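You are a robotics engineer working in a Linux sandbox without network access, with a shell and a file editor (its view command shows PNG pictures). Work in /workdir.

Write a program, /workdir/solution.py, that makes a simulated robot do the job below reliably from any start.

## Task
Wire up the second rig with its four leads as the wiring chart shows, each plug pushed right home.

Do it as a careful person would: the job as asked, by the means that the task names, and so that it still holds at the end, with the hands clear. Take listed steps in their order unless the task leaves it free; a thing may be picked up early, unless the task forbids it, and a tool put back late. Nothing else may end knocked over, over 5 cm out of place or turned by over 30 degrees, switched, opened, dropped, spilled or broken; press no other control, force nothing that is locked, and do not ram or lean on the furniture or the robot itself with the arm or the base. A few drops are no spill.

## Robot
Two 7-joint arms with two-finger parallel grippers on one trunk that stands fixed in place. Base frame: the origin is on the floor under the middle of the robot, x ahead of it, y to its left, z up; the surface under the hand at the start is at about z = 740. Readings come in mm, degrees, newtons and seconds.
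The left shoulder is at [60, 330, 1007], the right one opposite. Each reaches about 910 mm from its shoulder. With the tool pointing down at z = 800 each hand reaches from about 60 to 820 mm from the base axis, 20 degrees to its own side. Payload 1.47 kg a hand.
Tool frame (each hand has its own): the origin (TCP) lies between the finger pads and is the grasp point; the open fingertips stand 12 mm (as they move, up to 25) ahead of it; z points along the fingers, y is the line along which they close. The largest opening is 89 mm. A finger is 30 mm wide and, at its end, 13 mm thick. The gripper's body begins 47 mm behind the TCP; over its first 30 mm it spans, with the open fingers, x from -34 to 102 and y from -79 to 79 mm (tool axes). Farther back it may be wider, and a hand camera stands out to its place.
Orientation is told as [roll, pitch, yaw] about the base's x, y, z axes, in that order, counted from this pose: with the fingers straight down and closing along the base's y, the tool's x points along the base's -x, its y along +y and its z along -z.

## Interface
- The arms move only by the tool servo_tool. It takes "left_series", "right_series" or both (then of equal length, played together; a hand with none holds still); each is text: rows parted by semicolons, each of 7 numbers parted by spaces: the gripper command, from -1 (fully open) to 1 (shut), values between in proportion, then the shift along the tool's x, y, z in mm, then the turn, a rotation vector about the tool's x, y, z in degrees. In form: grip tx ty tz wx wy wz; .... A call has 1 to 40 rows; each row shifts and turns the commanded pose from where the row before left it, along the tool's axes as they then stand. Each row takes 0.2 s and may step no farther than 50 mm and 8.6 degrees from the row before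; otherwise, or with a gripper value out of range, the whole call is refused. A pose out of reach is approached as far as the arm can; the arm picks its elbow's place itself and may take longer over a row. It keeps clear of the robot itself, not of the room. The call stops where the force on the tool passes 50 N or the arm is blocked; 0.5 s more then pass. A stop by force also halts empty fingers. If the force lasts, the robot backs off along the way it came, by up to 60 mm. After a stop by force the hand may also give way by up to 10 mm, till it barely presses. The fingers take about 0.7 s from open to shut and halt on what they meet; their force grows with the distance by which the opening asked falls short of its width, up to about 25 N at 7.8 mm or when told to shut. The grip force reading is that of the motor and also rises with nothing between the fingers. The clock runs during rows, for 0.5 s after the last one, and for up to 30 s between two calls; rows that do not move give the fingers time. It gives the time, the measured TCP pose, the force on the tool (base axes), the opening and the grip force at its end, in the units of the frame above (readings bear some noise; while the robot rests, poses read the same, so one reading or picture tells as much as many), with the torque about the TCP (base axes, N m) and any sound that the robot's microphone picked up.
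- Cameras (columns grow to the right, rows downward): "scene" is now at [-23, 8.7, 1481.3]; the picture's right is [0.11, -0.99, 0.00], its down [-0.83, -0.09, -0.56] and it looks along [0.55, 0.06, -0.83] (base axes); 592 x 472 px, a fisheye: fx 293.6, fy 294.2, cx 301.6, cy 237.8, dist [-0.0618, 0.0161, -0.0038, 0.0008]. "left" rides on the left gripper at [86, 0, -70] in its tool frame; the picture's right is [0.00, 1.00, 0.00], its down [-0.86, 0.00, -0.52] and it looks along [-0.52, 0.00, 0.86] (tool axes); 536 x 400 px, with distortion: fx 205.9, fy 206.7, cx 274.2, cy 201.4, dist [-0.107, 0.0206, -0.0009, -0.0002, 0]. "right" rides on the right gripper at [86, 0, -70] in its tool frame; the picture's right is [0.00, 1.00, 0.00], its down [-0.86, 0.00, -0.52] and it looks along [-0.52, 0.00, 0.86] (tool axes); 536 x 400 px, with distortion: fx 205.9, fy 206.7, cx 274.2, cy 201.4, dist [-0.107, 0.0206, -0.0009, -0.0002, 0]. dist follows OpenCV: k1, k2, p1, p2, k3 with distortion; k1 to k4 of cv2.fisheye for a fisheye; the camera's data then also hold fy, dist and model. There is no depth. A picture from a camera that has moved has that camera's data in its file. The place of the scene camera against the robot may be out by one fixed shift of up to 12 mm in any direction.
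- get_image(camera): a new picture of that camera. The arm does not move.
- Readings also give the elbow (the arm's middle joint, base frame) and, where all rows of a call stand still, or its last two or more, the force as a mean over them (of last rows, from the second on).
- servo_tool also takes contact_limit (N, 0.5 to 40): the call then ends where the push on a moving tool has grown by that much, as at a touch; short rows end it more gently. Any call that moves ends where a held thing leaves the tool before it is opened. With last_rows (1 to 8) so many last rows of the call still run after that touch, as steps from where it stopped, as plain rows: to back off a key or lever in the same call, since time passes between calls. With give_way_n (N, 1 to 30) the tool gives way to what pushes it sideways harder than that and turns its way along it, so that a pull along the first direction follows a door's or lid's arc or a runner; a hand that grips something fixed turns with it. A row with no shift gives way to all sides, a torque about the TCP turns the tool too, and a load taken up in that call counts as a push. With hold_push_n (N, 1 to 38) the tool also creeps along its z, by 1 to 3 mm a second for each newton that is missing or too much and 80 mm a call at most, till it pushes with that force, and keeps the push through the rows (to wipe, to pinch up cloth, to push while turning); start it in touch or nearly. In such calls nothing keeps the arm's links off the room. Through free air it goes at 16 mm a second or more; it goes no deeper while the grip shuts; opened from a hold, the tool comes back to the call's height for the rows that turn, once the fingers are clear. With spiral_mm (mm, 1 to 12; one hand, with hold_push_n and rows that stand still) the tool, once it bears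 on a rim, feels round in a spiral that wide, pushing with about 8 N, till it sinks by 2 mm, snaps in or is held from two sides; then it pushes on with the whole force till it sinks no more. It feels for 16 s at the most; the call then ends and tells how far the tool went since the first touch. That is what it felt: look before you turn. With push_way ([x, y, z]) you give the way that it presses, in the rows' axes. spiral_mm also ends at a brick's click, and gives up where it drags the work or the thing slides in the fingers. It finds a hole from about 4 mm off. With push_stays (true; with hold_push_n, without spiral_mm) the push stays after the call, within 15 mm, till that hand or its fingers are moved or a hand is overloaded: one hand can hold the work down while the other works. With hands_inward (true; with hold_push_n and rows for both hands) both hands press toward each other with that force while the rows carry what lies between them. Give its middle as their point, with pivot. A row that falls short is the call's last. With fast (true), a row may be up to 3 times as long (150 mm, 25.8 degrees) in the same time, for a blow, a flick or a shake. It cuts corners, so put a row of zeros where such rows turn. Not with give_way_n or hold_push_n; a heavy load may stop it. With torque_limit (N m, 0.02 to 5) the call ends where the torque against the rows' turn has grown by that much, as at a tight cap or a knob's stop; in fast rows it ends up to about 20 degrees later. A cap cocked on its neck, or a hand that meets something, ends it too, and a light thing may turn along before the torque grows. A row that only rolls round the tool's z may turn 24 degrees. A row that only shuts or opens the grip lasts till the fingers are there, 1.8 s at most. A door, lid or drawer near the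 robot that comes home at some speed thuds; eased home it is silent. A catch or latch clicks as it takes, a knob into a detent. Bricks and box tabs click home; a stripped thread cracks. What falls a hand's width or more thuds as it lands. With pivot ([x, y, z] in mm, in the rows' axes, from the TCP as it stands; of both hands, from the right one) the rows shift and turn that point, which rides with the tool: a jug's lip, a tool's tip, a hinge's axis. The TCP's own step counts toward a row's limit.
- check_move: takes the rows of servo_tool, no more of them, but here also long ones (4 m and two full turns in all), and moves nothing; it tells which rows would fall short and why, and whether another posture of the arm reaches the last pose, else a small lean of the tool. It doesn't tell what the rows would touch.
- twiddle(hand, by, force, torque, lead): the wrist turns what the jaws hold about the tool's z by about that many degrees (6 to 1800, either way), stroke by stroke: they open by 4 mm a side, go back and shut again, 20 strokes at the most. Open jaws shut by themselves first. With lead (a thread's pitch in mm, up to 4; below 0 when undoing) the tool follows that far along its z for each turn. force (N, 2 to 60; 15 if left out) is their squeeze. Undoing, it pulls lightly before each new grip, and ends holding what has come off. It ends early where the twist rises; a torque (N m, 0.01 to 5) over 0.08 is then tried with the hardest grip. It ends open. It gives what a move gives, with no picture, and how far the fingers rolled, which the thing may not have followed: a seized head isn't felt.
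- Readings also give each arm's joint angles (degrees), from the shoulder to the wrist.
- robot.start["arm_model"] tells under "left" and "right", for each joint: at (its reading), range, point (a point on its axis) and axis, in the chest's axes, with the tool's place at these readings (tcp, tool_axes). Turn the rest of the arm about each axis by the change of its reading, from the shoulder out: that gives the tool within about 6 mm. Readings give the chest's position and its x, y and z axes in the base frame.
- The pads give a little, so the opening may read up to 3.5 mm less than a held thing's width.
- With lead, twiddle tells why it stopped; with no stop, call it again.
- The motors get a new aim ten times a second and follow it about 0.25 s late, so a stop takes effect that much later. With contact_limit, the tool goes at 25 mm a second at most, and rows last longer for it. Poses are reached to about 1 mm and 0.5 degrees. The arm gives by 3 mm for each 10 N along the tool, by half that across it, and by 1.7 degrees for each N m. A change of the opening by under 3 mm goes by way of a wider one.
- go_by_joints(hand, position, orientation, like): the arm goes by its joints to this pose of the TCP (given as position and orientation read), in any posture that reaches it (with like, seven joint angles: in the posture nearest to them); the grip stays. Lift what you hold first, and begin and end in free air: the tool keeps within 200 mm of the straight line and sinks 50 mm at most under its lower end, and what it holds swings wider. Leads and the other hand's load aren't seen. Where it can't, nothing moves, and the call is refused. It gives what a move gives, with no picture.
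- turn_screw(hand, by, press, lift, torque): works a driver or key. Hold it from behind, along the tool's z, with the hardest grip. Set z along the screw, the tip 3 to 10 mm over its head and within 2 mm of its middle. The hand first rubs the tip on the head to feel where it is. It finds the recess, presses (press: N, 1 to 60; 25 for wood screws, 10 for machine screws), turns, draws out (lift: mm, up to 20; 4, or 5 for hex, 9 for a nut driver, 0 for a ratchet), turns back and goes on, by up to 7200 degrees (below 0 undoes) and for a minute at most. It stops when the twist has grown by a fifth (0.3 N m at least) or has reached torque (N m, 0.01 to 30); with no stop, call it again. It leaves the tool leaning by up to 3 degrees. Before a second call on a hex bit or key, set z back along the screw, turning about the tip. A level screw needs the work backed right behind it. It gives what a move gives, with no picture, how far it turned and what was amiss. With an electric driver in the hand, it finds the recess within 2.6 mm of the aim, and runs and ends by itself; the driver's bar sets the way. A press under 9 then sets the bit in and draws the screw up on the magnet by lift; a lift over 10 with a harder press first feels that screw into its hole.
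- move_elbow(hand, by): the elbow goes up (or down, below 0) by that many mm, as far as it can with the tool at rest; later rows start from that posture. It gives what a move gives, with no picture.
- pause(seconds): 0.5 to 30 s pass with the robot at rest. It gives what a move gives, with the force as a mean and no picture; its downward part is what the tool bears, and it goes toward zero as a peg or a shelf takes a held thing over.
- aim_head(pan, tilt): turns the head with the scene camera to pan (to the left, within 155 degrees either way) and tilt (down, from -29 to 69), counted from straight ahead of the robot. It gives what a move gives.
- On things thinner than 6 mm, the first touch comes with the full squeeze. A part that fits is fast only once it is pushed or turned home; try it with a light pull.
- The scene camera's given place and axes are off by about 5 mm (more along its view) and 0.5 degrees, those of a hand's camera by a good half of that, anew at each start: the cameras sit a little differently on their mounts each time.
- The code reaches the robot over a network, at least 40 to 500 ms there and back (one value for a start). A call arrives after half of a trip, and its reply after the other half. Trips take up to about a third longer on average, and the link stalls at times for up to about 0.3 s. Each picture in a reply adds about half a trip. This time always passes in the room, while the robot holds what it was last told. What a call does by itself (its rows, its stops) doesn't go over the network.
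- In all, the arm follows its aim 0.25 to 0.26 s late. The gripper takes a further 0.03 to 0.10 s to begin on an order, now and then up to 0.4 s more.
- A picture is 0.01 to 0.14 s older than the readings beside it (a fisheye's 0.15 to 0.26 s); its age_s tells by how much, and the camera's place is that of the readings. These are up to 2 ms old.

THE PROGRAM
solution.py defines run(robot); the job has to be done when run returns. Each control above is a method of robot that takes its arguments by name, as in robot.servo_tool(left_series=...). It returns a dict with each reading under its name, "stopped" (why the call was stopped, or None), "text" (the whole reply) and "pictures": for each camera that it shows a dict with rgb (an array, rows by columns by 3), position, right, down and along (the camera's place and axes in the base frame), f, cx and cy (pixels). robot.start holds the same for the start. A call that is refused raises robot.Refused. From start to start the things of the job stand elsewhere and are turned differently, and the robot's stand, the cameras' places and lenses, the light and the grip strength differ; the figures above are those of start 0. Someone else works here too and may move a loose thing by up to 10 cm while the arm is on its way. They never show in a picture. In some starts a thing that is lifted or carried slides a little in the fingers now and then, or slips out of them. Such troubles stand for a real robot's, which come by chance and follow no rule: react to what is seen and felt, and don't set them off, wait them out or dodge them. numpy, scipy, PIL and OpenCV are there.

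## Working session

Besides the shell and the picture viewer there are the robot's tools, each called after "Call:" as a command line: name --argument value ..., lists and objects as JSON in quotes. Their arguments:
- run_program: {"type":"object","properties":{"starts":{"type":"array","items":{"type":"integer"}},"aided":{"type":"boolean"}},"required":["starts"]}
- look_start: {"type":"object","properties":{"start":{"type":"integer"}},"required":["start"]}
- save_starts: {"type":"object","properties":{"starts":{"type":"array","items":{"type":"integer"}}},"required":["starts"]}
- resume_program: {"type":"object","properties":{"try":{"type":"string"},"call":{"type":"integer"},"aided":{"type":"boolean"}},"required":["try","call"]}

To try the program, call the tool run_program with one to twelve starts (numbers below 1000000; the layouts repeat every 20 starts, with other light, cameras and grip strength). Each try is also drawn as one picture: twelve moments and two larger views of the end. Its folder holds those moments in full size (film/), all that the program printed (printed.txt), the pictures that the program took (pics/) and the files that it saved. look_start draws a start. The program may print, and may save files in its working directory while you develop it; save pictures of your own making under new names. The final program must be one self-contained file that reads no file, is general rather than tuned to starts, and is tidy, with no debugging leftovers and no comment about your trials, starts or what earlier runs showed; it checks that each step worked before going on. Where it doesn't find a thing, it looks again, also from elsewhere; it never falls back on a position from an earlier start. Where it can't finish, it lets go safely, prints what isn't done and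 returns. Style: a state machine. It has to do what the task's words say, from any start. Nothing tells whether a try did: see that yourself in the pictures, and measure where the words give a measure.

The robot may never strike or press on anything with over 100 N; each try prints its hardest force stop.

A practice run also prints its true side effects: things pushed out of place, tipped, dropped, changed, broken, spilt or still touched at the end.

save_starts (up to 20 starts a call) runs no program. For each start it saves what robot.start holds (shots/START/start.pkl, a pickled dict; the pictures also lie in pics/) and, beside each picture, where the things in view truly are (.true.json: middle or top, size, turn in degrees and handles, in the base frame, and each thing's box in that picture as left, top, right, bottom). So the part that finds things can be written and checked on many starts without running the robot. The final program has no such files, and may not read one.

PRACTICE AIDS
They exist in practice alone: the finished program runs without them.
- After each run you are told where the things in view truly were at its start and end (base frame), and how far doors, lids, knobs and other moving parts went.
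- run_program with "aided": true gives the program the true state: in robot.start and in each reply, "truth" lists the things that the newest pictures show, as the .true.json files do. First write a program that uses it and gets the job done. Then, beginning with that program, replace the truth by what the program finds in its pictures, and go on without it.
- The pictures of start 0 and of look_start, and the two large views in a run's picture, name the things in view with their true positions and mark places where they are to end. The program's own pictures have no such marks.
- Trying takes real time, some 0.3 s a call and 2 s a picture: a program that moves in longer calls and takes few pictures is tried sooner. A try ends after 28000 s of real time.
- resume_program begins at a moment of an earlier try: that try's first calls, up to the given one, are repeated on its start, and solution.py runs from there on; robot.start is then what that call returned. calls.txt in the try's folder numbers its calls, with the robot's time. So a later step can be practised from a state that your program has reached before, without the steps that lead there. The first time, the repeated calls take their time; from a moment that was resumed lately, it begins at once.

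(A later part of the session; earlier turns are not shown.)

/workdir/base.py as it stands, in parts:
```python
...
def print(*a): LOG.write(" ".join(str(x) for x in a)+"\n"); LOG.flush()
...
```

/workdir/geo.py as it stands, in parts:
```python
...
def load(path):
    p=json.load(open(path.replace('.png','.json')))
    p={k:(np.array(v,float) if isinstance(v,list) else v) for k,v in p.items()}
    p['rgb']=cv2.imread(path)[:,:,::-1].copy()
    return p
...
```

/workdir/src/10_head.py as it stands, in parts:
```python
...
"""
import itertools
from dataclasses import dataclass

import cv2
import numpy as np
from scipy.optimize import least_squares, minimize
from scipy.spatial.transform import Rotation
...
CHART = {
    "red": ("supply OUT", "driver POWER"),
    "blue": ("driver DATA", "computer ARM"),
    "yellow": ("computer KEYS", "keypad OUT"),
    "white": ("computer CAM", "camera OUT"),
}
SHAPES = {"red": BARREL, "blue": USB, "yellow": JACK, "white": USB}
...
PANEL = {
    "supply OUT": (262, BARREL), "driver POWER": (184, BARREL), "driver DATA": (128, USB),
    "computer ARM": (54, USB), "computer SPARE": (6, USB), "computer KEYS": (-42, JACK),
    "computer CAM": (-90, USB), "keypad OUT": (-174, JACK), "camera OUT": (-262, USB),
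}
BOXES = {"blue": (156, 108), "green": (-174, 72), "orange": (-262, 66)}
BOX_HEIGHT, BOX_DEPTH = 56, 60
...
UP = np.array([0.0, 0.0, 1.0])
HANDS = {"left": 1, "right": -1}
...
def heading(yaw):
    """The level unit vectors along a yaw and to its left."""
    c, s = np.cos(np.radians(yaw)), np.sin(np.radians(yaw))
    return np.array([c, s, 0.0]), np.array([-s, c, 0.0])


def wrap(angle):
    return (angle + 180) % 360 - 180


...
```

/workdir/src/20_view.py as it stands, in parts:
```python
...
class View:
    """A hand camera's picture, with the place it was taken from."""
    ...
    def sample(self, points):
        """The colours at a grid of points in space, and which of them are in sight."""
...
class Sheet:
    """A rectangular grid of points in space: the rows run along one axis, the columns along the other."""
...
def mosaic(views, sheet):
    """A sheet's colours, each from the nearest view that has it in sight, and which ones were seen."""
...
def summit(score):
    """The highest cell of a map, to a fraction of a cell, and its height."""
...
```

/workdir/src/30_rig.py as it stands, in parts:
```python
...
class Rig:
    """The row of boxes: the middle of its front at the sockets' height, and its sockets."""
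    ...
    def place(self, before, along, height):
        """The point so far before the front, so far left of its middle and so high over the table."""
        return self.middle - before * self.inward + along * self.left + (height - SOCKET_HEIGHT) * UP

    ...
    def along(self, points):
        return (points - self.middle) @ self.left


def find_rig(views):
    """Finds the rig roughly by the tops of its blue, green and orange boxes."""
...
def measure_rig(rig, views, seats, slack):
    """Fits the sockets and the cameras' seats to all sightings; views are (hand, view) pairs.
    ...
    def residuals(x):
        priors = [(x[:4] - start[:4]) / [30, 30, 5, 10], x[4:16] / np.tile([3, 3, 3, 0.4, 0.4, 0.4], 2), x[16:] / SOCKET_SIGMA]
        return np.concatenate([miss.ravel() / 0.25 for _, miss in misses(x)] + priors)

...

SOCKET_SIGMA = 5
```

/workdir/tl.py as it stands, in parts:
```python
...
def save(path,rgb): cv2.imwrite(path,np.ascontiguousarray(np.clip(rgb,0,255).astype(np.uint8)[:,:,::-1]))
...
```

```bash
cd /workdir && cat src/60_arms.py src/90_dev.py tl.py mont.py; nproc; free -g
```

```text
# ---------------------------------------------------------------------------------------- the arms

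class Arms:
    """Moves the hands to poses in the base frame and keeps the newest readings."""

    def __init__(self, robot):
        self.robot, self.reading, self.sounds = robot, dict(robot.start), []
        self.aim = {hand: self.pose(hand) for hand in HANDS}
        self.grip = dict.fromkeys(HANDS, -1.0)
        self.seats = {hand: np.zeros(6) for hand in HANDS}

    def pose(self, hand):
        roll, pitch, yaw = self.reading[f"{hand}_orientation"]
        return np.array(self.reading[f"{hand}_position"], float), attitude(yaw, pitch, roll)

    def opening(self, hand):
        return self.reading[f"{hand}_gripper_width"]

    def force(self, hand):
        return np.array(self.reading[f"{hand}_contact_force"], float)

    def look(self, hand):
        picture = self.robot.get_image(camera=hand)["pictures"][hand]
        return View(picture, *self.pose(hand), self.opening(hand), self.seats[hand])

    def set_opening(self, hand, opening):
        """Sets the opening that the next rows ask for; 0 squeezes."""
        self.grip[hand] = float(np.interp(opening, [0, 10.7, 17.8, 30.7, 44.9, 89], [1, 0.75, 0.6, 0.3, 0, -1]))

    def series(self, hand, rows):
        return {f"{hand}_series": ";".join(" ".join(f"{v:.3f}" for v in (self.grip[hand], *row)) for row in rows)}

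    def play(self, rows, **options):
        """Plays each hand's rows, the shorter list filled up with still ones."""
        count = max(map(len, rows.values()))
        for first in range(0, count, 40):
            series = {}
            for hand, steps in rows.items():
                series.update(self.series(hand, (list(steps) + [np.zeros(6)] * count)[first:min(first + 40, count)]))
            reply = self.robot.servo_tool(**series, **options)
            self.reading.update(reply)
            self.sounds += [line for line in reply["text"].splitlines() if line.startswith("heard")]
            if reply["stopped"]:
                self.aim.update({hand: self.pose(hand) for hand in rows})
                return reply["stopped"]
        return None

    def heard(self, sound):
        return any(sound in line for line in self.sounds)

    def hold_still(self, hand, count=2):
        self.play({hand: [np.zeros(6)] * count})

    def rows_to(self, hand, poses, speed, turn_speed=35):
        """Rows that lead through the poses, each leg eased in and out."""
        (position, tool), rows = self.aim[hand], []
        for goal, goal_tool in poses:
            shift, turn = goal - position, Rotation.from_matrix(tool.T @ goal_tool).as_rotvec(degrees=True)
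            count = int(max(np.linalg.norm(shift) / speed, np.linalg.norm(turn) / turn_speed) / 0.2 * 1.3) + 1
            weights = np.minimum(np.minimum(np.arange(count), np.arange(count)[::-1]) + 0.7, max(count / 5, 0.7))
            for share in weights / weights.sum():
                rows.append(np.concatenate([share * shift @ tool, share * turn]))
                tool = tool @ Rotation.from_rotvec(share * turn, degrees=True).as_matrix()
            position = goal
        return rows

    def move(self, paths, speed=200, **options):
        """Takes each hand through its list of (position, tool) poses; a hand that falls short is a setback."""
        rows = {hand: self.rows_to(hand, poses, speed) + [np.zeros(6)] for hand, poses in paths.items()}
        stopped = self.play(rows, **options)
        if stopped:
            raise Setback(f"a move was stopped: {stopped}")
        for hand, poses in paths.items():
            (goal, goal_tool), (position, tool) = poses[-1], self.pose(hand)
            slant = Rotation.from_matrix(goal_tool.T @ tool)
            if np.linalg.norm(position - goal) > 8 or np.degrees(slant.magnitude()) > 4:
                self.aim[hand] = position, tool
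                raise Setback(f"the {hand} hand fell short of its pose")
            # Where the hand comes to rest tells, with some scatter, where it is really aimed.
            self.aim[hand] = (goal + position) / 2, goal_tool @ Rotation.from_rotvec(slant.as_rotvec() / 2).as_matrix()

    def go(self, hand, position, tool, speed=200):
        self.move({hand: [(position, tool)]}, speed)

    def settle(self, hand, position, tool, tolerance, speed=60):
        """Goes to a pose, and again until the hand is within a tolerance given along each tool axis."""
        for _ in range(5):
            self.go(hand, position, tool, speed)
            if (np.abs((self.pose(hand)[0] - position) @ tool) <= tolerance).all():
                break

    def reaches(self, hand, poses):
        rows = self.rows_to(hand, poses, 400, 80)
        return "short" not in self.robot.check_move(**self.series(hand, rows[:40]))["text"]


import pickle
def run(robot):
    arms=Arms(robot); data=[]
    def look(h):
        v=arms.look(h); data.append((h,v.picture,v.tcp,v.tool,v.opening)); return v
    arms.move({h:[(np.array([470.,180*s,1020]),attitude(0,-15))] for h,s in HANDS.items()})
    rig=find_rig([look(h) for h in HANDS]); views=[]
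    for h,s in HANDS.items():
        o='left' if h=='right' else 'right'
        arms.go(o,np.array([400.,-380*s,980]),attitude())
        for k,(al,yaw,pitch,roll,phi,D) in enumerate([(150,0,-30,0,28,200),(50,0,-25,22,28,185),(150,32,-25,0,28,175),(150,0,-3,0,33,190),(150,-32,-25,0,28,175),(215,0,-25,-22,28,185)]):
            tool=attitude(rig.yaw+s*yaw,pitch,s*roll)
            p=rig.place(0,s*al,26)-tool@(D*np.array([-np.sin(np.radians(phi)),0,np.cos(np.radians(phi))])+[86,0,-70])
            arms.go(h,p,tool); views.append((h,look(h)))
            if k==0 and h=='left': rig,_=measure_rig(rig,views,dict(arms.seats),20)
    arms.go('right',np.array([400.,-380,980]),attitude())
    arms.move({h:[(rig.place(170,150*s,230),attitude(rig.yaw))] for h,s in HANDS.items()})
    for h in HANDS: look(h)
    pickle.dump(data,open('data.pkl','wb'))
import glob,json,cv2,numpy as np,pickle,sys,time
src=''.join(open(f).read() for f in sorted(glob.glob('/workdir/src/[1-8]*.py')))
exec(compile(src,'main','exec'),globals())
def save(path,rgb): cv2.imwrite(path,np.ascontiguousarray(np.clip(rgb,0,255).astype(np.uint8)[:,:,::-1]))
def loadview(path,opening=89,seat=np.zeros(6)):
    p=json.load(open(path.replace('.png','.json')));p['rgb']=cv2.imread(path)[:,:,::-1].copy()
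    r,d,a=(np.array(p[k]) for k in('right','down','along'))
    x=-0.8563*d-0.5164*a; z=-0.5164*d+0.8563*a
    tool=np.array([x,r,z]).T
    return View(p,np.array(p['position'])-tool@[86,0,-70],tool,opening,seat)
import cv2,glob,numpy as np,sys
def mont(files,out,cols=3,crop=None,scale=1,flip=True):
    ims=[]
    for x in files:
        im=cv2.imread(x)
        if 'scene' in x or 'film' in x: im=cv2.resize(im,(536,400),interpolation=cv2.INTER_AREA)
        elif flip: im=im[::-1,::-1]
        if crop: im=im[crop[1]:crop[3],crop[0]:crop[2]]
        im=cv2.resize(im,None,fx=scale,fy=scale,interpolation=cv2.INTER_CUBIC)
        cv2.putText(im,x.split('/')[-1][:-4],(3,14),0,.5,(0,255,255),1);ims.append(im)
    ims+=[ims[0]*0]*(-len(ims)%cols)
    cv2.imwrite(out,np.vstack([np.hstack(ims[k:k+cols]) for k in range(0,len(ims),cols)]))
2
               total        used        free      shared  buff/cache   available
Mem:               3           0           3           0           0           3
Swap:              0           0           0
```

```bash
cd /workdir && cat > t2.py <<'E'
from tl import *
np.set_printoptions(precision=1,suppress=True,linewidth=200)
out={}
for s in (0,11,14,16,24,25):
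    data=pickle.load(open(f'runs/008_start{s}/data.pkl','rb'))
    seats={h:np.zeros(6) for h in HANDS}
    V=[(h,View(p,t,R,o,seats[h])) for h,p,t,R,o in data]
    t0=time.time()
    rig=find_rig([v for h,v in V[:2]]); t1=time.time()
    print(s,'rough',rig.middle,rig.yaw)
    rig,_=measure_rig(rig,V[2:3],dict(seats),20)
    rig,sup=measure_rig(rig,V[2:14],seats,8)
    rig,sup=measure_rig(rig,V[2:14],seats,3)
    print(' ',rig.middle,round(rig.yaw,2),list(sup.values()),round(t1-t0,1),round(time.time()-t1,1))
    S=np.array(list(rig.sockets.values()))
    print('  x',S[:,0],'\n  y',S[:,1],'\n  z',S[:,2]); print('  ',{h:np.round(v,2).tolist() for h,v in seats.items()})
    out[s]=(rig.middle,rig.yaw,seats)
pickle.dump(out,open('cal008.pkl','wb'))
E
python3 t2.py
```

```text
0 rough [571.   25.5 766. ] 0
  [571.5  27.  766.2] -0.14 [4, 6, 6, 5, 6, 5, 7, 6, 4] 1.2 4.2
  x [571.8 572.  572.  571.7 571.8 571.5 571.5 571.1 570.6] 
  y [ 290.3  211.4  155.2   81.3   33.3  -14.9  -62.8 -147.2 -238. ] 
  z [766.6 766.3 766.2 766.2 766.1 766.2 766.  766.1 766.2]
   {'left': [-0.22, -0.94, -3.04, 0.18, -0.07, -0.27], 'right': [0.41, 3.26, -1.42, -0.14, 0.24, -0.02]}
11 rough [572.2 -23.  766. ] 0
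  [571.7 -22.9 766.5] -0.06 [4, 6, 6, 5, 7, 5, 7, 6, 4] 1.1 2.8
  x [571.8 572.  572.  571.7 571.7 571.5 571.7 571.4 571.5] 
  y [ 240.4  161.4  105.2   31.2  -16.7  -64.8 -112.8 -196.9 -287.7] 
  z [766.5 766.3 766.2 766.5 766.5 766.8 766.5 766.7 766.6]
   {'left': [-1.84, 0.89, 5.16, 0.02, -0.06, -0.06], 'right': [-0.24, -0.16, 5.15, 0.02, 0.07, 0.1]}
14 rough [614.7  24.8 766. ] 2
  [621.7  26.9 766.1] -0.05 [4, 6, 7, 5, 7, 4, 7, 6, 4] 1.0 3.0
  x [621.6 621.9 621.8 621.7 622.1 622.  621.9 621.5 621.2] 
  y [ 289.6  211.   155.    81.    33.1  -15.   -62.9 -146.7 -236.9] 
  z [766.3 766.1 766.3 766.3 766.  766.  766.  766.2 766. ]
   {'left': [-2.79, 1.67, 4.12, 0.35, -0.16, 0.23], 'right': [-0.43, -1.95, 2.17, 0.22, -0.09, -0.2]}
16 rough [621.6 -21.5 766. ] 0
  [622.2 -22.7 766.9] -0.03 [4, 6, 6, 5, 7, 5, 7, 6, 4] 0.7 3.5
  x [621.9 622.3 622.4 622.4 622.4 622.2 622.1 622.  621.8] 
  y [ 241.4  162.3  106.    31.7  -16.5  -64.8 -112.9 -197.2 -288.5] 
  z [766.7 766.8 766.8 767.  767.  767.2 767.1 767.1 766.9]
   {'left': [2.05, 0.32, -3.61, 0.34, -0.03, 0.37], 'right': [1.48, 0.35, 2.68, 0.11, 0.11, -0.04]}
24 rough [572.7  75.6 766. ] 0
  [572.   77.  766.6] -0.02 [4, 6, 7, 5, 7, 5, 7, 6, 4] 0.7 2.6
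  x [572.  572.2 572.1 572.  572.  571.8 571.7 571.8 572.1] 
  y [ 340.4  261.4  205.2  131.    83.1   35.   -12.9  -96.8 -187.3] 
  z [766.3 766.2 766.3 766.4 766.5 767.  766.9 767.1 766.9]
   {'left': [-0.34, -0.31, 4.32, 0.22, -0.08, 0.22], 'right': [0.04, 2.07, -0.87, -0.25, -0.01, 0.04]}
25 rough [620.7 -21.6 766. ] 0
  [621.6 -23.  765.8] 0.06 [4, 6, 7, 6, 6, 5, 7, 6, 4] 0.9 3.4
  x [621.2 621.4 621.5 621.6 621.7 621.7 621.8 621.9 621.6] 
  y [ 239.9  161.2  105.    31.1  -16.8  -64.9 -112.8 -196.6 -287. ] 
  z [766.1 766.  765.9 765.8 765.7 765.8 765.7 765.7 765.8]
   {'left': [-2.86, -1.25, -3.7, 0.11, 0.01, -0.5], 'right': [-0.21, -0.85, -4.28, 0.2, -0.1, -0.35]}
```

```bash
cd /workdir && sed -i 's/"supply OUT": (262, BARREL)/"supply OUT": (263, BARREL)/; s/"camera OUT": (-262, USB)/"camera OUT": (-264, USB)/; s/"orange": (-262, 66)/"orange": (-264, 68)/' src/10_head.py && cat > t3.py <<'E'
from tl import *
cal=pickle.load(open('cal008.pkl','rb')); rows=[]
for s in (0,11,14,16,24,25):
    data=pickle.load(open(f'runs/008_start{s}/data.pkl','rb'))
    m,yaw,seats=cal[s]; rig=Rig(m,yaw)
    V=[View(p,t,R,o,seats[h]) for h,p,t,R,o in data]
    sh=Sheet(m,-UP,(-35,30),-rig.left,(-310,310),0.45)
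    c,seen=mosaic([V[i] for i in (2,3,7,8,9,13)],sh); rows.append(c)
save('v/faces.png',np.vstack(rows))
rows=[]
for s in (0,11,14,16,24,25):
    data=pickle.load(open(f'runs/008_start{s}/data.pkl','rb'))
    m,yaw,seats=cal[s]; rig=Rig(m,yaw)
    V=[View(p,t,R,o,seats[h]) for h,p,t,R,o in data]
    sh=Sheet(rig.place(0,0,6),-rig.inward,(-20,360),-rig.left,(-400,400),1)
    c,seen=mosaic(V[14:],sh); rows.append(c)
save('v/tops.png',np.vstack([np.hstack(rows[i:i+2]) for i in (0,2,4)]))
E
python3 t3.py
```

```text
(no output)
```

View /workdir/v/faces.png

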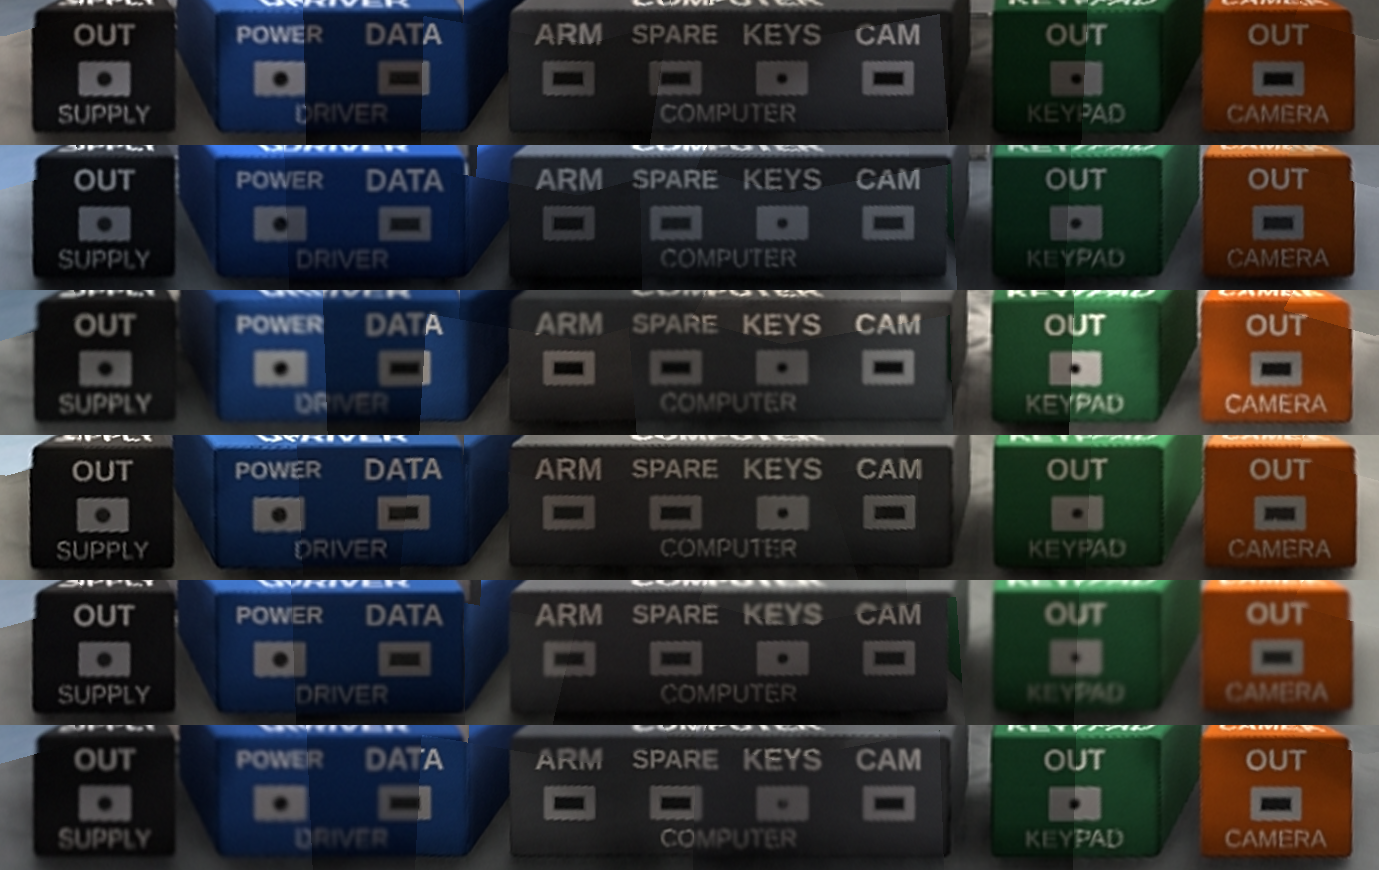

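View /workdir/v/tops.png

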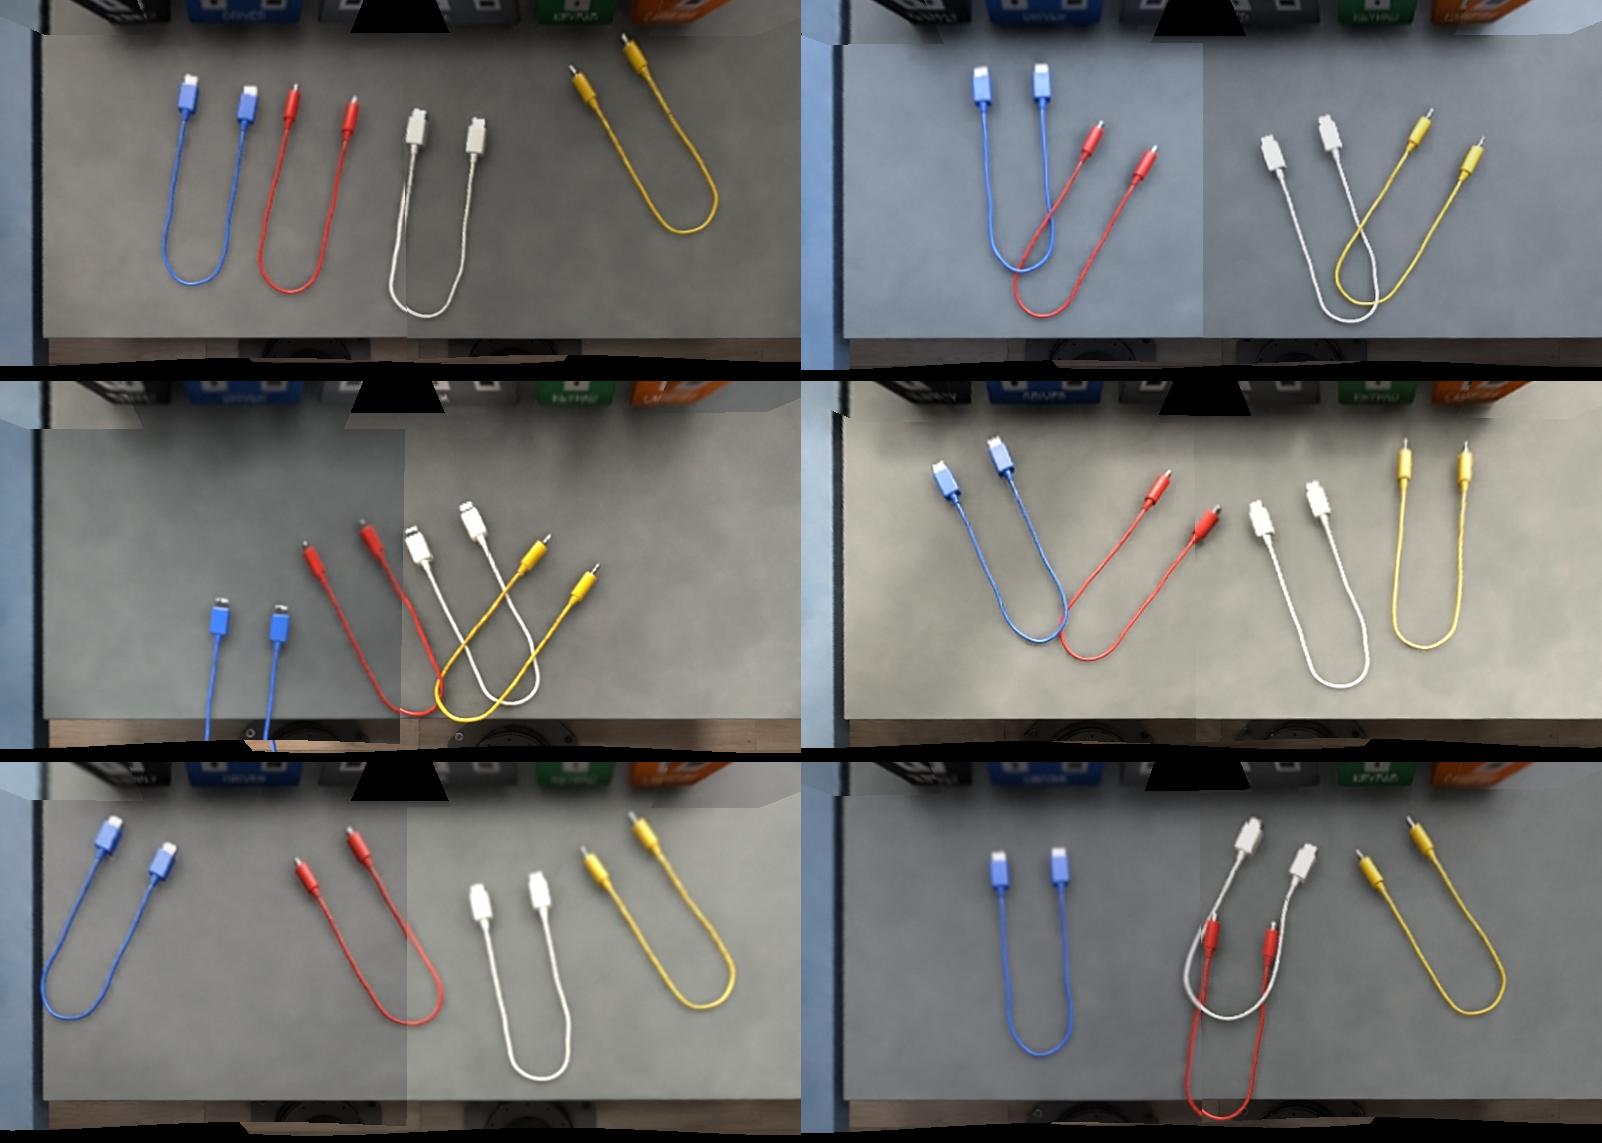

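```bash
cd /workdir && ls shots/0 shots/0/pics; python3 -c "
import json;d=json.load(open('shots/0/pics/000_scene.true.json'))
for t in (d if isinstance(d,list) else d.get('things',d)): print(str(t)[:260])
"
```

```text
shots/0:
pics
start.pkl

shots/0/pics:
000_left.json
000_left.png
000_left.true.json
000_right.json
000_right.png
000_right.true.json
000_scene.json
000_scene.png
000_scene.true.json
{'name': 'red lead', 'centre': [373.0, 129.0, 743.0], 'corners': [[304.0, 122.0, 742.0], [451.0, 82.0, 746.0], [464.0, 140.0, 746.0], [314.0, 162.0, 742.0]], 'top_z': 746.0, 'box': [258, 232, 295, 284]}
{'name': 'red plug', 'centre': [485.0, 136.0, 746.0], 'size': [12.0, 12.0, 46.0], 'yaw': -102.0, 'tilt': 90, 'foot_top_z': [740.0, 752.0]}
{'name': 'red plug', 'centre': [473.0, 77.0, 746.0], 'size': [12.0, 12.0, 46.0], 'yaw': -102.0, 'tilt': 90, 'foot_top_z': [740.0, 752.0]}
{'name': 'blue lead', 'centre': [382.0, 228.0, 742.0], 'corners': [[313.0, 219.0, 742.0], [462.0, 184.0, 745.0], [472.0, 243.0, 745.0], [319.0, 257.0, 742.0]], 'top_z': 745.0, 'box': [226, 228, 261, 278]}
{'name': 'blue plug', 'centre': [494.0, 239.0, 745.0], 'size': [17.0, 10.0, 45.0], 'yaw': -100.0, 'tilt': 90, 'foot_top_z': [740.0, 750.0], 'box': [242, 216, 250, 228]}
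{'name': 'blue plug', 'centre': [483.0, 180.0, 745.0], 'size': [17.0, 10.0, 45.0], 'yaw': -100.0, 'tilt': 90, 'foot_top_z': [740.0, 750.0], 'box': [260, 220, 268, 234]}
{'name': 'yellow lead', 'centre': [428.0, -238.0, 743.0], 'corners': [[361.0, -251.0, 742.0], [387.0, -289.0, 742.0], [517.0, -218.0, 746.0], [485.0, -167.0, 746.0]], 'top_z': 746.0, 'box': [377, 230, 417, 278]}
{'name': 'yellow plug', 'centre': [505.0, -155.0, 746.0], 'size': [12.0, 12.0, 50.0], 'yaw': -58.0, 'tilt': 90, 'foot_top_z': [740.0, 752.0]}
{'name': 'yellow plug', 'centre': [537.0, -206.0, 746.0], 'size': [12.0, 12.0, 50.0], 'yaw': -58.0, 'tilt': 90, 'foot_top_z': [740.0, 752.0]}
{'name': 'white lead', 'centre': [350.0, -3.0, 742.0], 'corners': [[279.0, -10.0, 742.0], [431.0, -45.0, 745.0], [439.0, 15.0, 745.0], [291.0, 30.0, 742.0]], 'top_z': 745.0, 'box': [304, 243, 337, 297]}
{'name': 'white plug', 'centre': [461.0, 11.0, 745.0], 'size': [17.0, 10.0, 45.0], 'yaw': -98.0, 'tilt': 90, 'foot_top_z': [740.0, 750.0], 'box': [314, 231, 322, 243]}
{'name': 'white plug', 'centre': [452.0, -48.0, 745.0], 'size': [17.0, 10.0, 45.0], 'yaw': -98.0, 'tilt': 90, 'foot_top_z': [740.0, 750.0], 'box': [334, 235, 341, 247]}
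{'name': 'servo carton', 'centre': [365.0, 480.0, 750.0], 'size': [56.0, 42.0, 21.0], 'yaw': -93.0, 'tilt': 0, 'foot_top_z': [740.0, 761.0], 'box': [155, 240, 176, 258]}
{'name': 'camera carton', 'centre': [445.0, 480.0, 748.0], 'size': [46.0, 46.0, 16.0], 'yaw': -90.0, 'tilt': 0, 'foot_top_z': [740.0, 756.0], 'box': [165, 221, 183, 237]}
{'name': 'bearing carton', 'centre': [525.0, 480.0, 748.0], 'size': [50.0, 36.0, 16.0], 'yaw': -86.0, 'tilt': 0, 'foot_top_z': [740.0, 756.0], 'box': [173, 203, 190, 215]}
```

```bash
cd /workdir && cat > t4.py <<'E'
import cv2,numpy as np
ims=[]
for s in range(20):
    im=cv2.imread(f'shots/{s}/pics/000_scene.png')
    im=im[90:300,170:430]
    cv2.putText(im,str(s),(3,14),0,.5,(0,255,255),1); ims.append(cv2.resize(im,None,fx=1.4,fy=1.4,interpolation=cv2.INTER_CUBIC))
cv2.imwrite('v/all.png',np.vstack([np.hstack(ims[i:i+5]) for i in range(0,20,5)]))
E
python3 t4.py
```

```text
(no output)
```

View /workdir/v/all.png

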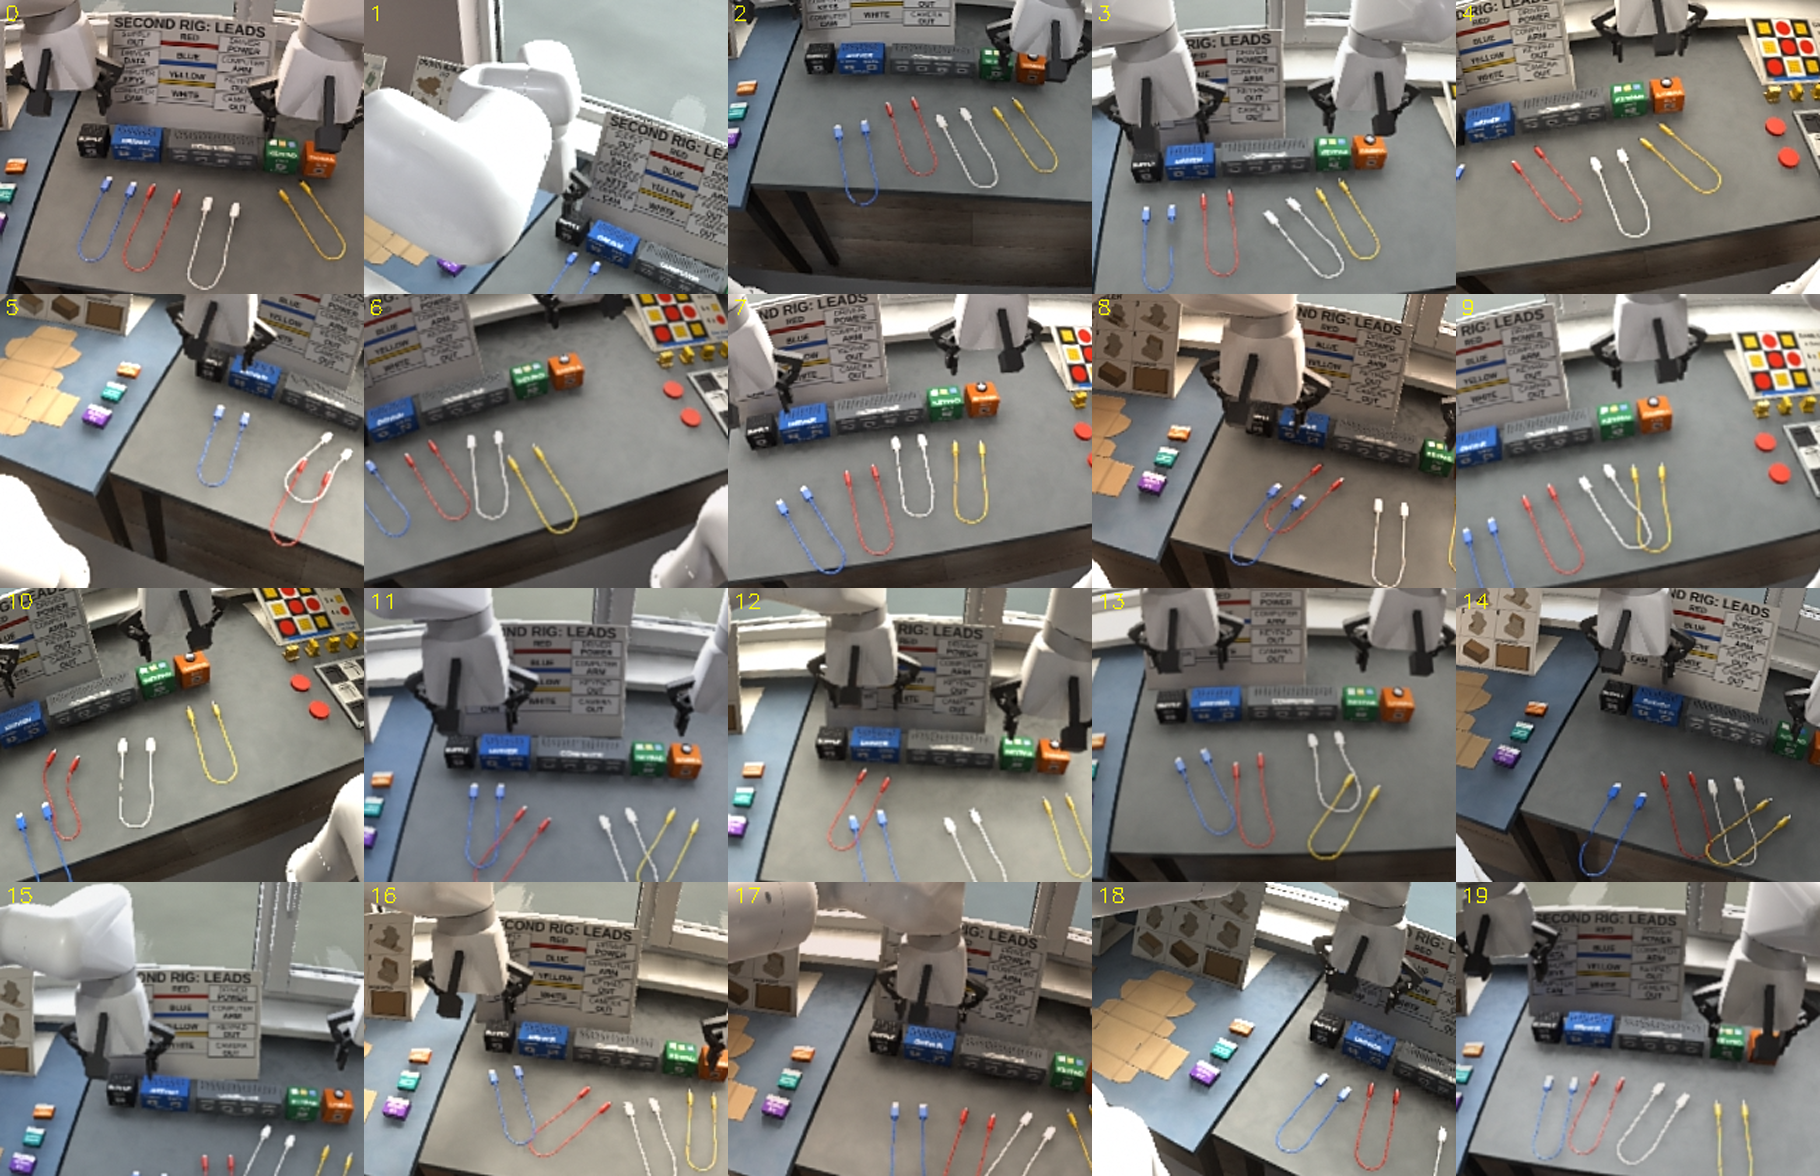

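```bash
cd /workdir && cat > t5.py <<'E'
from tl import *
np.set_printoptions(precision=2,suppress=True,linewidth=200)
def truth(s):
    out={}
    for c in ('scene','left','right'):
        d=json.load(open(f'shots/{s%20}/pics/000_{c}.true.json'))
        for t in (d if isinstance(d,list) else d.get('things',d)):
            out[(t['name'],tuple(t.get('centre',())))]=t
    return list(out.values())
if __name__=='__main__':
  cal=pickle.load(open('cal008.pkl','rb'))
  for s in (0,11,14,16,24,25):
    data=pickle.load(open(f'runs/008_start{s}/data.pkl','rb'))
    m,yaw,seats=cal[s]; rig=Rig(m,yaw)
    V=[View(p,t,R,o,seats[h]) for h,p,t,R,o in data][14:]
    line=f'{s} '; done=set()
    for t in truth(s):
        if 'plug' in t['name'] and t['name'] not in done:
            done.add(t['name'])
            c=np.array(t['centre']); v=min(V,key=lambda v:np.linalg.norm(v.eye-c)); f,l=heading(t['yaw']+90)
            a,_=v.sample(Sheet(c,f,(-8,8),l,(-3,3),1).points); b,_=v.sample(Sheet(c,f,(-30,30),l,(-40,40),1).points)
            line+=f"{t['name'][:3]} {np.median(a.reshape(-1,3),0).astype(int)}/{np.median(b.reshape(-1,3),0).astype(int)} "
    print(line)
  for s in range(20):
    T=truth(s); print(s,' '.join(f"{t['name'][0]}({t['centre'][0]:.0f},{t['centre'][1]:.0f},{t['yaw']+90:.0f})" for t in sorted(T,key=lambda t:t['name']) if 'plug' in t['name']))
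  print({t['name'] for s in range(20) for t in truth(s)})
E
python3 t5.py; python3 -c "
import pickle
s=pickle.load(open('/workdir/shots/0/start.pkl','rb'))
for h in ('left','right'): print([(j['at'],j['range']) for j in s['arm_model'][h]['joints']] if 'joints' in s['arm_model'][h] else s['arm_model'][h].keys())
"
```

```text
0 red [222  71  62]/[108 102  99] blu [133 159 236]/[113 110 107] yel [172 131  14]/[77 75 68] whi [220 217 206]/[93 90 85] 
11 red [244 103 105]/[130 141 156] blu [158 197 255]/[116 129 145] yel [235 231 144]/[129 135 143] whi [232 233 233]/[121 128 136] 
14 red [212  56  45]/[107 108 106] blu [ 68 135 254]/[120 126 127] yel [247 204  28]/[123 121 112] whi [254 254 254]/[121 118 111] 
16 red [239  88  74]/[173 165 154] blu [167 200 254]/[146 145 139] yel [255 248 166]/[154 150 135] whi [255 255 252]/[169 165 154] 
24 red [199  61  53]/[131 129 126] blu [154 183 245]/[127 128 128] yel [253 225  91]/[143 143 135] whi [254 254 254]/[149 150 143] 
25 red [198  56  48]/[104 104 104] blu [117 148 233]/[105 108 112] yel [215 183  57]/[104 105 102] whi [228 226 224]/[97 99 98] 
0 b(494,239,-10) b(483,180,-10) r(485,136,-12) r(473,77,-12) w(461,11,-8) w(452,-48,-8) y(505,-155,32) y(537,-206,32)
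1 b(530,302,2) b(532,242,2) r(427,175,-6) r(421,116,-6) w(523,46,-35) w(489,-3,-35) y(477,-78,-24) y(453,-133,-24)
2 b(483,208,16) b(500,151,16) r(552,101,19) r(572,44,19) w(523,-17,25) w(549,-72,25) y(563,-144,30) y(593,-196,30)
3 b(475,235,2) b(478,175,2) r(502,103,4) r(507,44,4) w(446,-45,32) w(478,-96,32) y(501,-157,19) y(521,-214,19)
4 b(517,370,-26) b(490,316,-26) r(476,171,30) r(506,119,30) w(447,-4,11) w(459,-63,11) y(486,-118,35) y(520,-167,35)
5 b(530,179,4) b(534,119,4) r(469,-33,-9) r(460,-92,-9) w(564,-70,-25) w(539,-124,-25) y(533,-192,33) y(566,-242,33)
6 b(482,259,25) b(507,205,25) r(489,112,17) r(507,55,17) w(486,-30,-9) w(477,-89,-9) y(406,-100,10) y(417,-159,10)
7 b(397,191,25) b(422,137,25) r(445,46,6) r(451,-14,6) w(517,-69,-2) w(515,-129,-2) y(486,-198,-11) y(475,-257,-11)
8 b(468,160,-18) b(452,102,-21) r(552,81,-29) r(522,29,-29) w(487,-71,4) w(492,-131,4) y(556,-261,-5) y(551,-321,-5)
9 b(384,260,13) b(398,202,13) r(439,124,16) r(455,66,16) w(458,-6,19) w(480,-62,16) y(466,-113,-3) y(458,-172,-10)
10 b(369,177,3) b(372,118,3) r(497,83,-38) r(460,36,-38) w(461,-73,-19) w(442,-130,-19) y(491,-240,-8) y(483,-299,-8)
11 b(502,196,3) b(506,136,1) r(450,86,-27) r(426,34,-30) w(435,-95,20) w(455,-151,18) y(462,-241,-30) y(433,-293,-28)
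12 b(398,158,18) b(416,101,18) r(524,160,-18) r(505,103,-18) w(408,-44,24) w(433,-99,24) y(476,-263,14) y(490,-322,14)
13 b(449,205,25) b(472,149,23) r(434,83,5) r(457,31,2) w(508,-83,6) w(514,-143,6) y(410,-154,-34) y(377,-204,-34)
14 b(402,208,-7) b(395,149,-7) r(460,114,27) r(482,56,29) w(474,9,23) w(499,-46,25) y(469,-108,-39) y(439,-158,-36)
15 b(418,167,1) b(419,107,1) r(478,25,9) r(484,-32,4) w(573,-109,-23) w(551,-165,-22) y(528,-250,-22) y(505,-306,-22)
16 b(540,231,26) b(563,176,23) r(532,21,-33) r(498,-27,-38) w(500,-83,19) w(520,-139,19) y(559,-225,-3) y(556,-285,-3)
17 b(420,170,12) b(433,112,12) r(444,25,-5) r(439,-35,-5) w(463,-108,-24) w(439,-163,-24) y(491,-216,26) y(517,-270,26)
18 b(473,196,-9) b(464,136,-9) r(501,87,11) r(512,29,11) w(467,-98,9) w(476,-158,9) y(442,-198,-7) y(435,-258,-7)
19 b(497,301,2) b(498,241,2) r(524,197,-9) r(514,138,-9) w(512,53,-24) w(487,-2,-24) y(477,-80,5) y(483,-140,5)
{'servo carton', 'blue plug', 'blue lead', 'red lead', 'wiring chart', 'thick disc', 'yellow lead', 'camera carton', 'bearing carton', 'white plug', 'red plug', 'yellow plug', 'white lead'}
dict_keys(['at', 'range', 'point', 'axis', 'slides', 'tcp', 'tool_axes'])
dict_keys(['at', 'range', 'point', 'axis', 'slides', 'tcp', 'tool_axes'])
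```

```bash
cd /workdir && python3 - <<'E'
s=open('src/30_rig.py').read()
s=s.replace("""        priors = [(x[:4] - start[:4]) / [30, 30, 5, 10], x[4:16] / np.tile([3, 3, 3, 0.4, 0.4, 0.4], 2), x[16:] / SOCKET_SIGMA]
""","""        priors = [(x[:4] - start[:4]) / [30, 30, 5, 10], x[4:16] / np.tile([3, 3, 3, 0.4, 0.4, 0.4], 2), x[16:] / 0.4]
""").replace("\nSOCKET_SIGMA = 5\n","\n\n")
open('src/30_rig.py','w').write(s)
E
cat > src/40_leads.py <<'E'
# --------------------------------------------------------------------------------------- the leads

@dataclass
class Plug:
    """A plug: the middle of its body and the way its tip points."""
    colour: str
    centre: np.ndarray
    yaw: float
    score: float = 1.0

    @property
    def shape(self):
        return SHAPES[self.colour]

    def point(self, ahead, aside=0.0):
        forward, left = heading(self.yaw)
        return self.centre + np.multiply.outer(ahead, forward) + np.multiply.outer(aside, left)


def ramp(values, low, high):
    return np.clip((values - low) / (high - low), 0, 1).astype(np.float32)


class Plan:
    """How much of each lead's colour one view shows, drawn on a level sheet over the table."""

    def __init__(self, view, rig, height=6, reach=320):
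        self.eye, self.rig = view.eye, rig
        below = rig.along(view.eye)
        self.sheet = Sheet(rig.place(0, below, height), rig.inward, (-380, 0), rig.left, (-reach, reach), 1)
        colours, self.seen = view.sample(self.sheet.points)
        tint = np.median(colours[self.seen], axis=0)
        balanced = colours * (tint.mean() / tint)
        table = self.table_brightness(balanced, tint.mean())
        # A colour counts only if it shows both as taken and balanced: a clipped white has no tint.
        red, blue, yellow = np.minimum(self.hues(colours), self.hues(balanced)) / table
        self.inks = {"red": ramp(red, 0.15, 0.6), "blue": ramp(blue, 0.12, 0.4), "yellow": ramp(yellow, 0.12, 0.4)}
        coloured = cv2.dilate(np.max(list(self.inks.values()), axis=0), np.ones((3, 3)))
        headroom = np.clip(245 - table, 25, 0.6 * table + 25)
        self.inks["white"] = ramp((colours.min(-1) - table) / headroom, 0.25, 0.75) * (1 - coloured)
        for ink in self.inks.values():
            ink *= self.seen

    @staticmethod
    def hues(colours):
        r, g, b = np.moveaxis(colours, -1, 0)
        return np.array([r - g - 1.5 * np.maximum(g - b, 0), b - r, np.minimum(r, g) - b])

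    def table_brightness(self, balanced, typical):
        """The brightness of the bare table at each cell, shadows included."""
        grey = balanced.mean(-1).astype(np.float32)
        plain = self.seen & (np.ptp(balanced, axis=-1) < 0.15 * grey + 6)
        table = np.full_like(grey, typical)
        for sigma, margin in ((25, 1.5), (12, 1.25), (8, 1.15)):
            weight = (plain & (grey < margin * table)).astype(np.float32)
            table = ((cv2.GaussianBlur(grey * weight, (0, 0), sigma) + 0.01 * table)
                     / (cv2.GaussianBlur(weight, (0, 0), sigma) + 0.01))
        return np.maximum(table, 0.4 * typical)

    def read(self, layer, points):
        """A layer's values where the lines of sight through some points meet the sheet."""
        sight = points - self.eye
        cells = self.sheet.cell(self.eye + sight * (self.sheet.origin[2] - self.eye[2]) / sight[..., 2:])
        return map_coordinates(layer, np.moveaxis(cells, -1, 0), order=1, output=np.float32)

    def fit(self, guess, turns):
        """The plug that matches the picture best near a guess, trying the given turns first."""
        ahead, aside, weights = outline(guess.colour)

        def moved(change):
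            return Plug(guess.colour, guess.centre + [change[0], change[1], 0], wrap(guess.yaw + 3 * change[2]))

        def misfit(change):
            return -float(weights @ self.read(self.inks[guess.colour], moved(change).point(ahead, aside)))

        start = min((np.array([0, 0, turn / 3]) for turn in turns), key=misfit)
        simplex = start + np.vstack([np.zeros(3), 2.5 * np.eye(3)])
        best = minimize(misfit, start, method="Nelder-Mead",
                        options={"initial_simplex": simplex, "xatol": 0.1, "fatol": 1e-3})
        return replace(moved(best.x), score=-best.fun)

    def plugs(self, colour):
        """The plugs of a colour that lie in sight, the best matches first."""
        shape = SHAPES[colour]
        body = cv2.GaussianBlur(self.inks[colour], (0, 0), shape.width / 2.5)
        found = []
        for _ in range(6):
            cell, strength = summit(body)
            if strength < 0.4:
                break
            cv2.circle(body, (round(cell[1]), round(cell[0])), 14, 0, -1)
            plug = self.fit(Plug(colour, self.sheet.point(cell), 0), range(0, 360, 10))
            found += [plug, self.fit(plug, [180])]
        return distinct(plug for plug in found if plug.score > 0.5)


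@functools.cache
def outline(colour):
    """Points on and around a plug, with weights that add up to 1 over a perfect match."""
    shape = SHAPES[colour]
    ahead, aside = np.meshgrid(np.arange(-45, 40, 1.25), np.arange(-15, 15.1, 1.25))
    front, side, beside = ahead - shape.length / 2, np.abs(aside) - shape.width / 2, np.abs(aside)
    back = -ahead - shape.length / 2
    tip = (front < shape.tip + 1) & (beside < shape.hole[0] / 2 + 1) & (colour == "white")
    parts = [
        (0.8, (front < 0) & (back < 0) & (side < 0)),
        (0.2, (back > 1) & (back < 25) & (beside < 1.5)),
        (-0.5, (front < 0) & (back < 0) & (side > 1) & (side < 6)),
        (-0.25, (front > 0) & (front < 6) & (side < 0) & ~tip),
        (-0.2, (back > 0) & (back < 6) & (side < 0) & (beside > 4)),
        (-0.15, (front > shape.tip + 2) & (front < shape.tip + 12) & (beside < 2)),
    ]
    weights = sum(weight * part / max(part.sum(), 1) for weight, part in parts)
    return ahead[weights != 0], aside[weights != 0], weights[weights != 0]


def distinct(plugs):
    """The best of each group of plugs that are one and the same."""
    kept = []
    for plug in sorted(plugs, key=lambda plug: -plug.score):
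        if all(np.linalg.norm((plug.centre - other.centre)[:2]) > 14 for other in kept):
            kept.append(plug)
    return kept


E
python3 - <<'E'
s=open('/workdir/src/10_head.py').read()
s=s.replace("import itertools\nfrom dataclasses import dataclass\n","import functools\nimport itertools\nfrom dataclasses import dataclass, replace\n").replace("from scipy.optimize","from scipy.ndimage import map_coordinates\nfrom scipy.optimize")
open('/workdir/src/10_head.py','w').write(s)
E
cat >> tl.py <<'E'
def inkimg(p):
    im=np.zeros(p.seen.shape+(3,),np.float32)+40*p.seen[...,None]
    for c,rgb in dict(red=(255,0,0),blue=(40,90,255),yellow=(255,220,0),white=(255,255,255)).items(): im+=p.inks[c][...,None]*np.array(rgb)*.85
    return np.clip(im,0,255)
def drawplug(im,sheet,pl,col=(0,255,0)):
    L,W=pl.shape.length/2,pl.shape.width/2
    pts=sheet.cell(pl.point(np.array([L,-L,-L,L,L+8,L]),np.array([W,W,-W,-W,0,W])))[:,::-1]
    cv2.polylines(im,[np.round(pts*16).astype(np.int32)],False,col,1,cv2.LINE_AA,4)
E
cat > t6.py <<'E'
from tl import *
from t5 import truth
cal=pickle.load(open('cal008.pkl','rb')); ims=[]
for s in (0,11,14,16,24,25):
    data=pickle.load(open(f'runs/008_start{s}/data.pkl','rb'))
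    m,yaw,seats=cal[s]; rig=Rig(m,yaw)
    V=[View(p,t,R,o,seats[h]) for h,p,t,R,o in data][14:]
    t0=time.time();P=[Plan(v,rig) for v in V];t1=time.time()
    line=''
    I=[inkimg(p) for p in P]
    for c in CHART:
        F=[p.plugs(c) for p in P]
        for im,p,f in zip(I,P,F):
            for pl in f: drawplug(im,p.sheet,pl)
        for pl in distinct(F[0]+F[1]):
            T=min((t for t in truth(s) if t['name']==c+' plug'),key=lambda t:np.linalg.norm(t['centre']-pl.centre))
            f,l=heading(T['yaw']+90); d=pl.centre-T['centre']
            line+=f" {c[0]}{pl.score:.2f}({d@f:.1f},{d@l:.1f},{wrap(pl.yaw-T['yaw']-90):.0f})"
    print(s,line,round(t1-t0,1),round(time.time()-t1,1))
    ims.append(np.hstack([i[::-1,::-1] for i in I]))
save('v/inks.png',cv2.resize(np.vstack([np.hstack(ims[i:i+2]) for i in (0,2,4)]),None,fx=.72,fy=.72,interpolation=cv2.INTER_AREA))
E
python3 t6.py
```

```text
0  r0.80(3.2,0.2,0) r0.78(2.8,0.1,0) r0.52(-203.2,309.2,98) b0.61(2.2,4.4,7) y0.68(0.3,-2.1,-0) y0.63(-13.7,-0.1,-0) y0.60(0.9,-4.4,-3) y0.56(-37.5,-0.2,-170) y0.55(-14.8,0.1,0) w0.99(-0.2,0.1,1) w0.98(0.1,1.0,1) w0.65(-56.8,467.0,-82) w0.65(-142.5,453.6,102) 0.6 1.7
11  r0.90(1.3,0.3,-0) r0.89(1.4,0.9,-1) r0.58(-106.2,7.7,171) b0.73(-0.6,0.3,1) b0.58(3.8,0.4,-2) y0.88(-1.7,-0.6,-0) y0.85(-1.6,-0.5,0) w0.97(1.2,0.1,-0) w0.97(0.4,-0.7,-1) w0.67(210.5,484.1,-110) w0.67(-179.5,15.9,-102) w0.64(131.5,512.3,-114) 0.4 1.5
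14  r0.85(1.4,-1.3,-0) r0.78(2.8,0.1,-1) r0.53(-13.3,-0.4,166) b0.62(1.8,2.7,7) y0.80(-1.7,0.8,-1) y0.75(-0.4,1.2,-2) y0.53(-17.1,0.3,-166) w0.98(-1.3,-0.6,0) w0.97(0.8,-0.2,1) w0.67(-191.4,31.6,55) w0.66(147.4,451.2,-117) w0.61(223.9,415.7,71) 0.4 1.7
16  r0.87(0.7,1.0,1) r0.82(0.4,1.6,1) b0.53(-172.1,219.9,155) y0.71(-0.4,-0.7,0) y0.67(-1.4,-0.1,2) w0.97(2.1,-0.3,0) w0.97(1.7,-1.1,0) w0.67(-200.0,-0.6,-102) w0.65(186.3,485.8,-107) w0.61(103.6,506.1,68) 0.5 1.7
24  r0.82(0.9,-0.8,0) r0.78(3.0,0.1,1) b0.52(-131.8,120.2,125) y0.71(0.2,-1.1,0) y0.64(1.2,-2.4,-1) y0.59(-13.3,-0.2,-1) y0.52(-33.4,-0.7,-169) w0.98(1.6,0.4,1) w0.98(1.3,0.3,0) w0.67(121.6,520.2,79) w0.62(39.1,535.3,77) 0.4 1.4
25  r0.89(0.9,-0.2,1) r0.81(0.7,-0.3,0) r0.51(-140.6,444.9,99) r0.50(-15.1,0.2,167) b0.58(3.8,4.7,6) b0.51(-12.6,251.8,91) y0.74(1.2,-0.9,0) y0.68(0.8,-1.7,-0) w0.97(0.8,0.6,2) w0.96(0.9,1.3,1) w0.69(-254.6,432.8,-65) w0.66(-330.5,397.1,-66) 0.4 1.6
```

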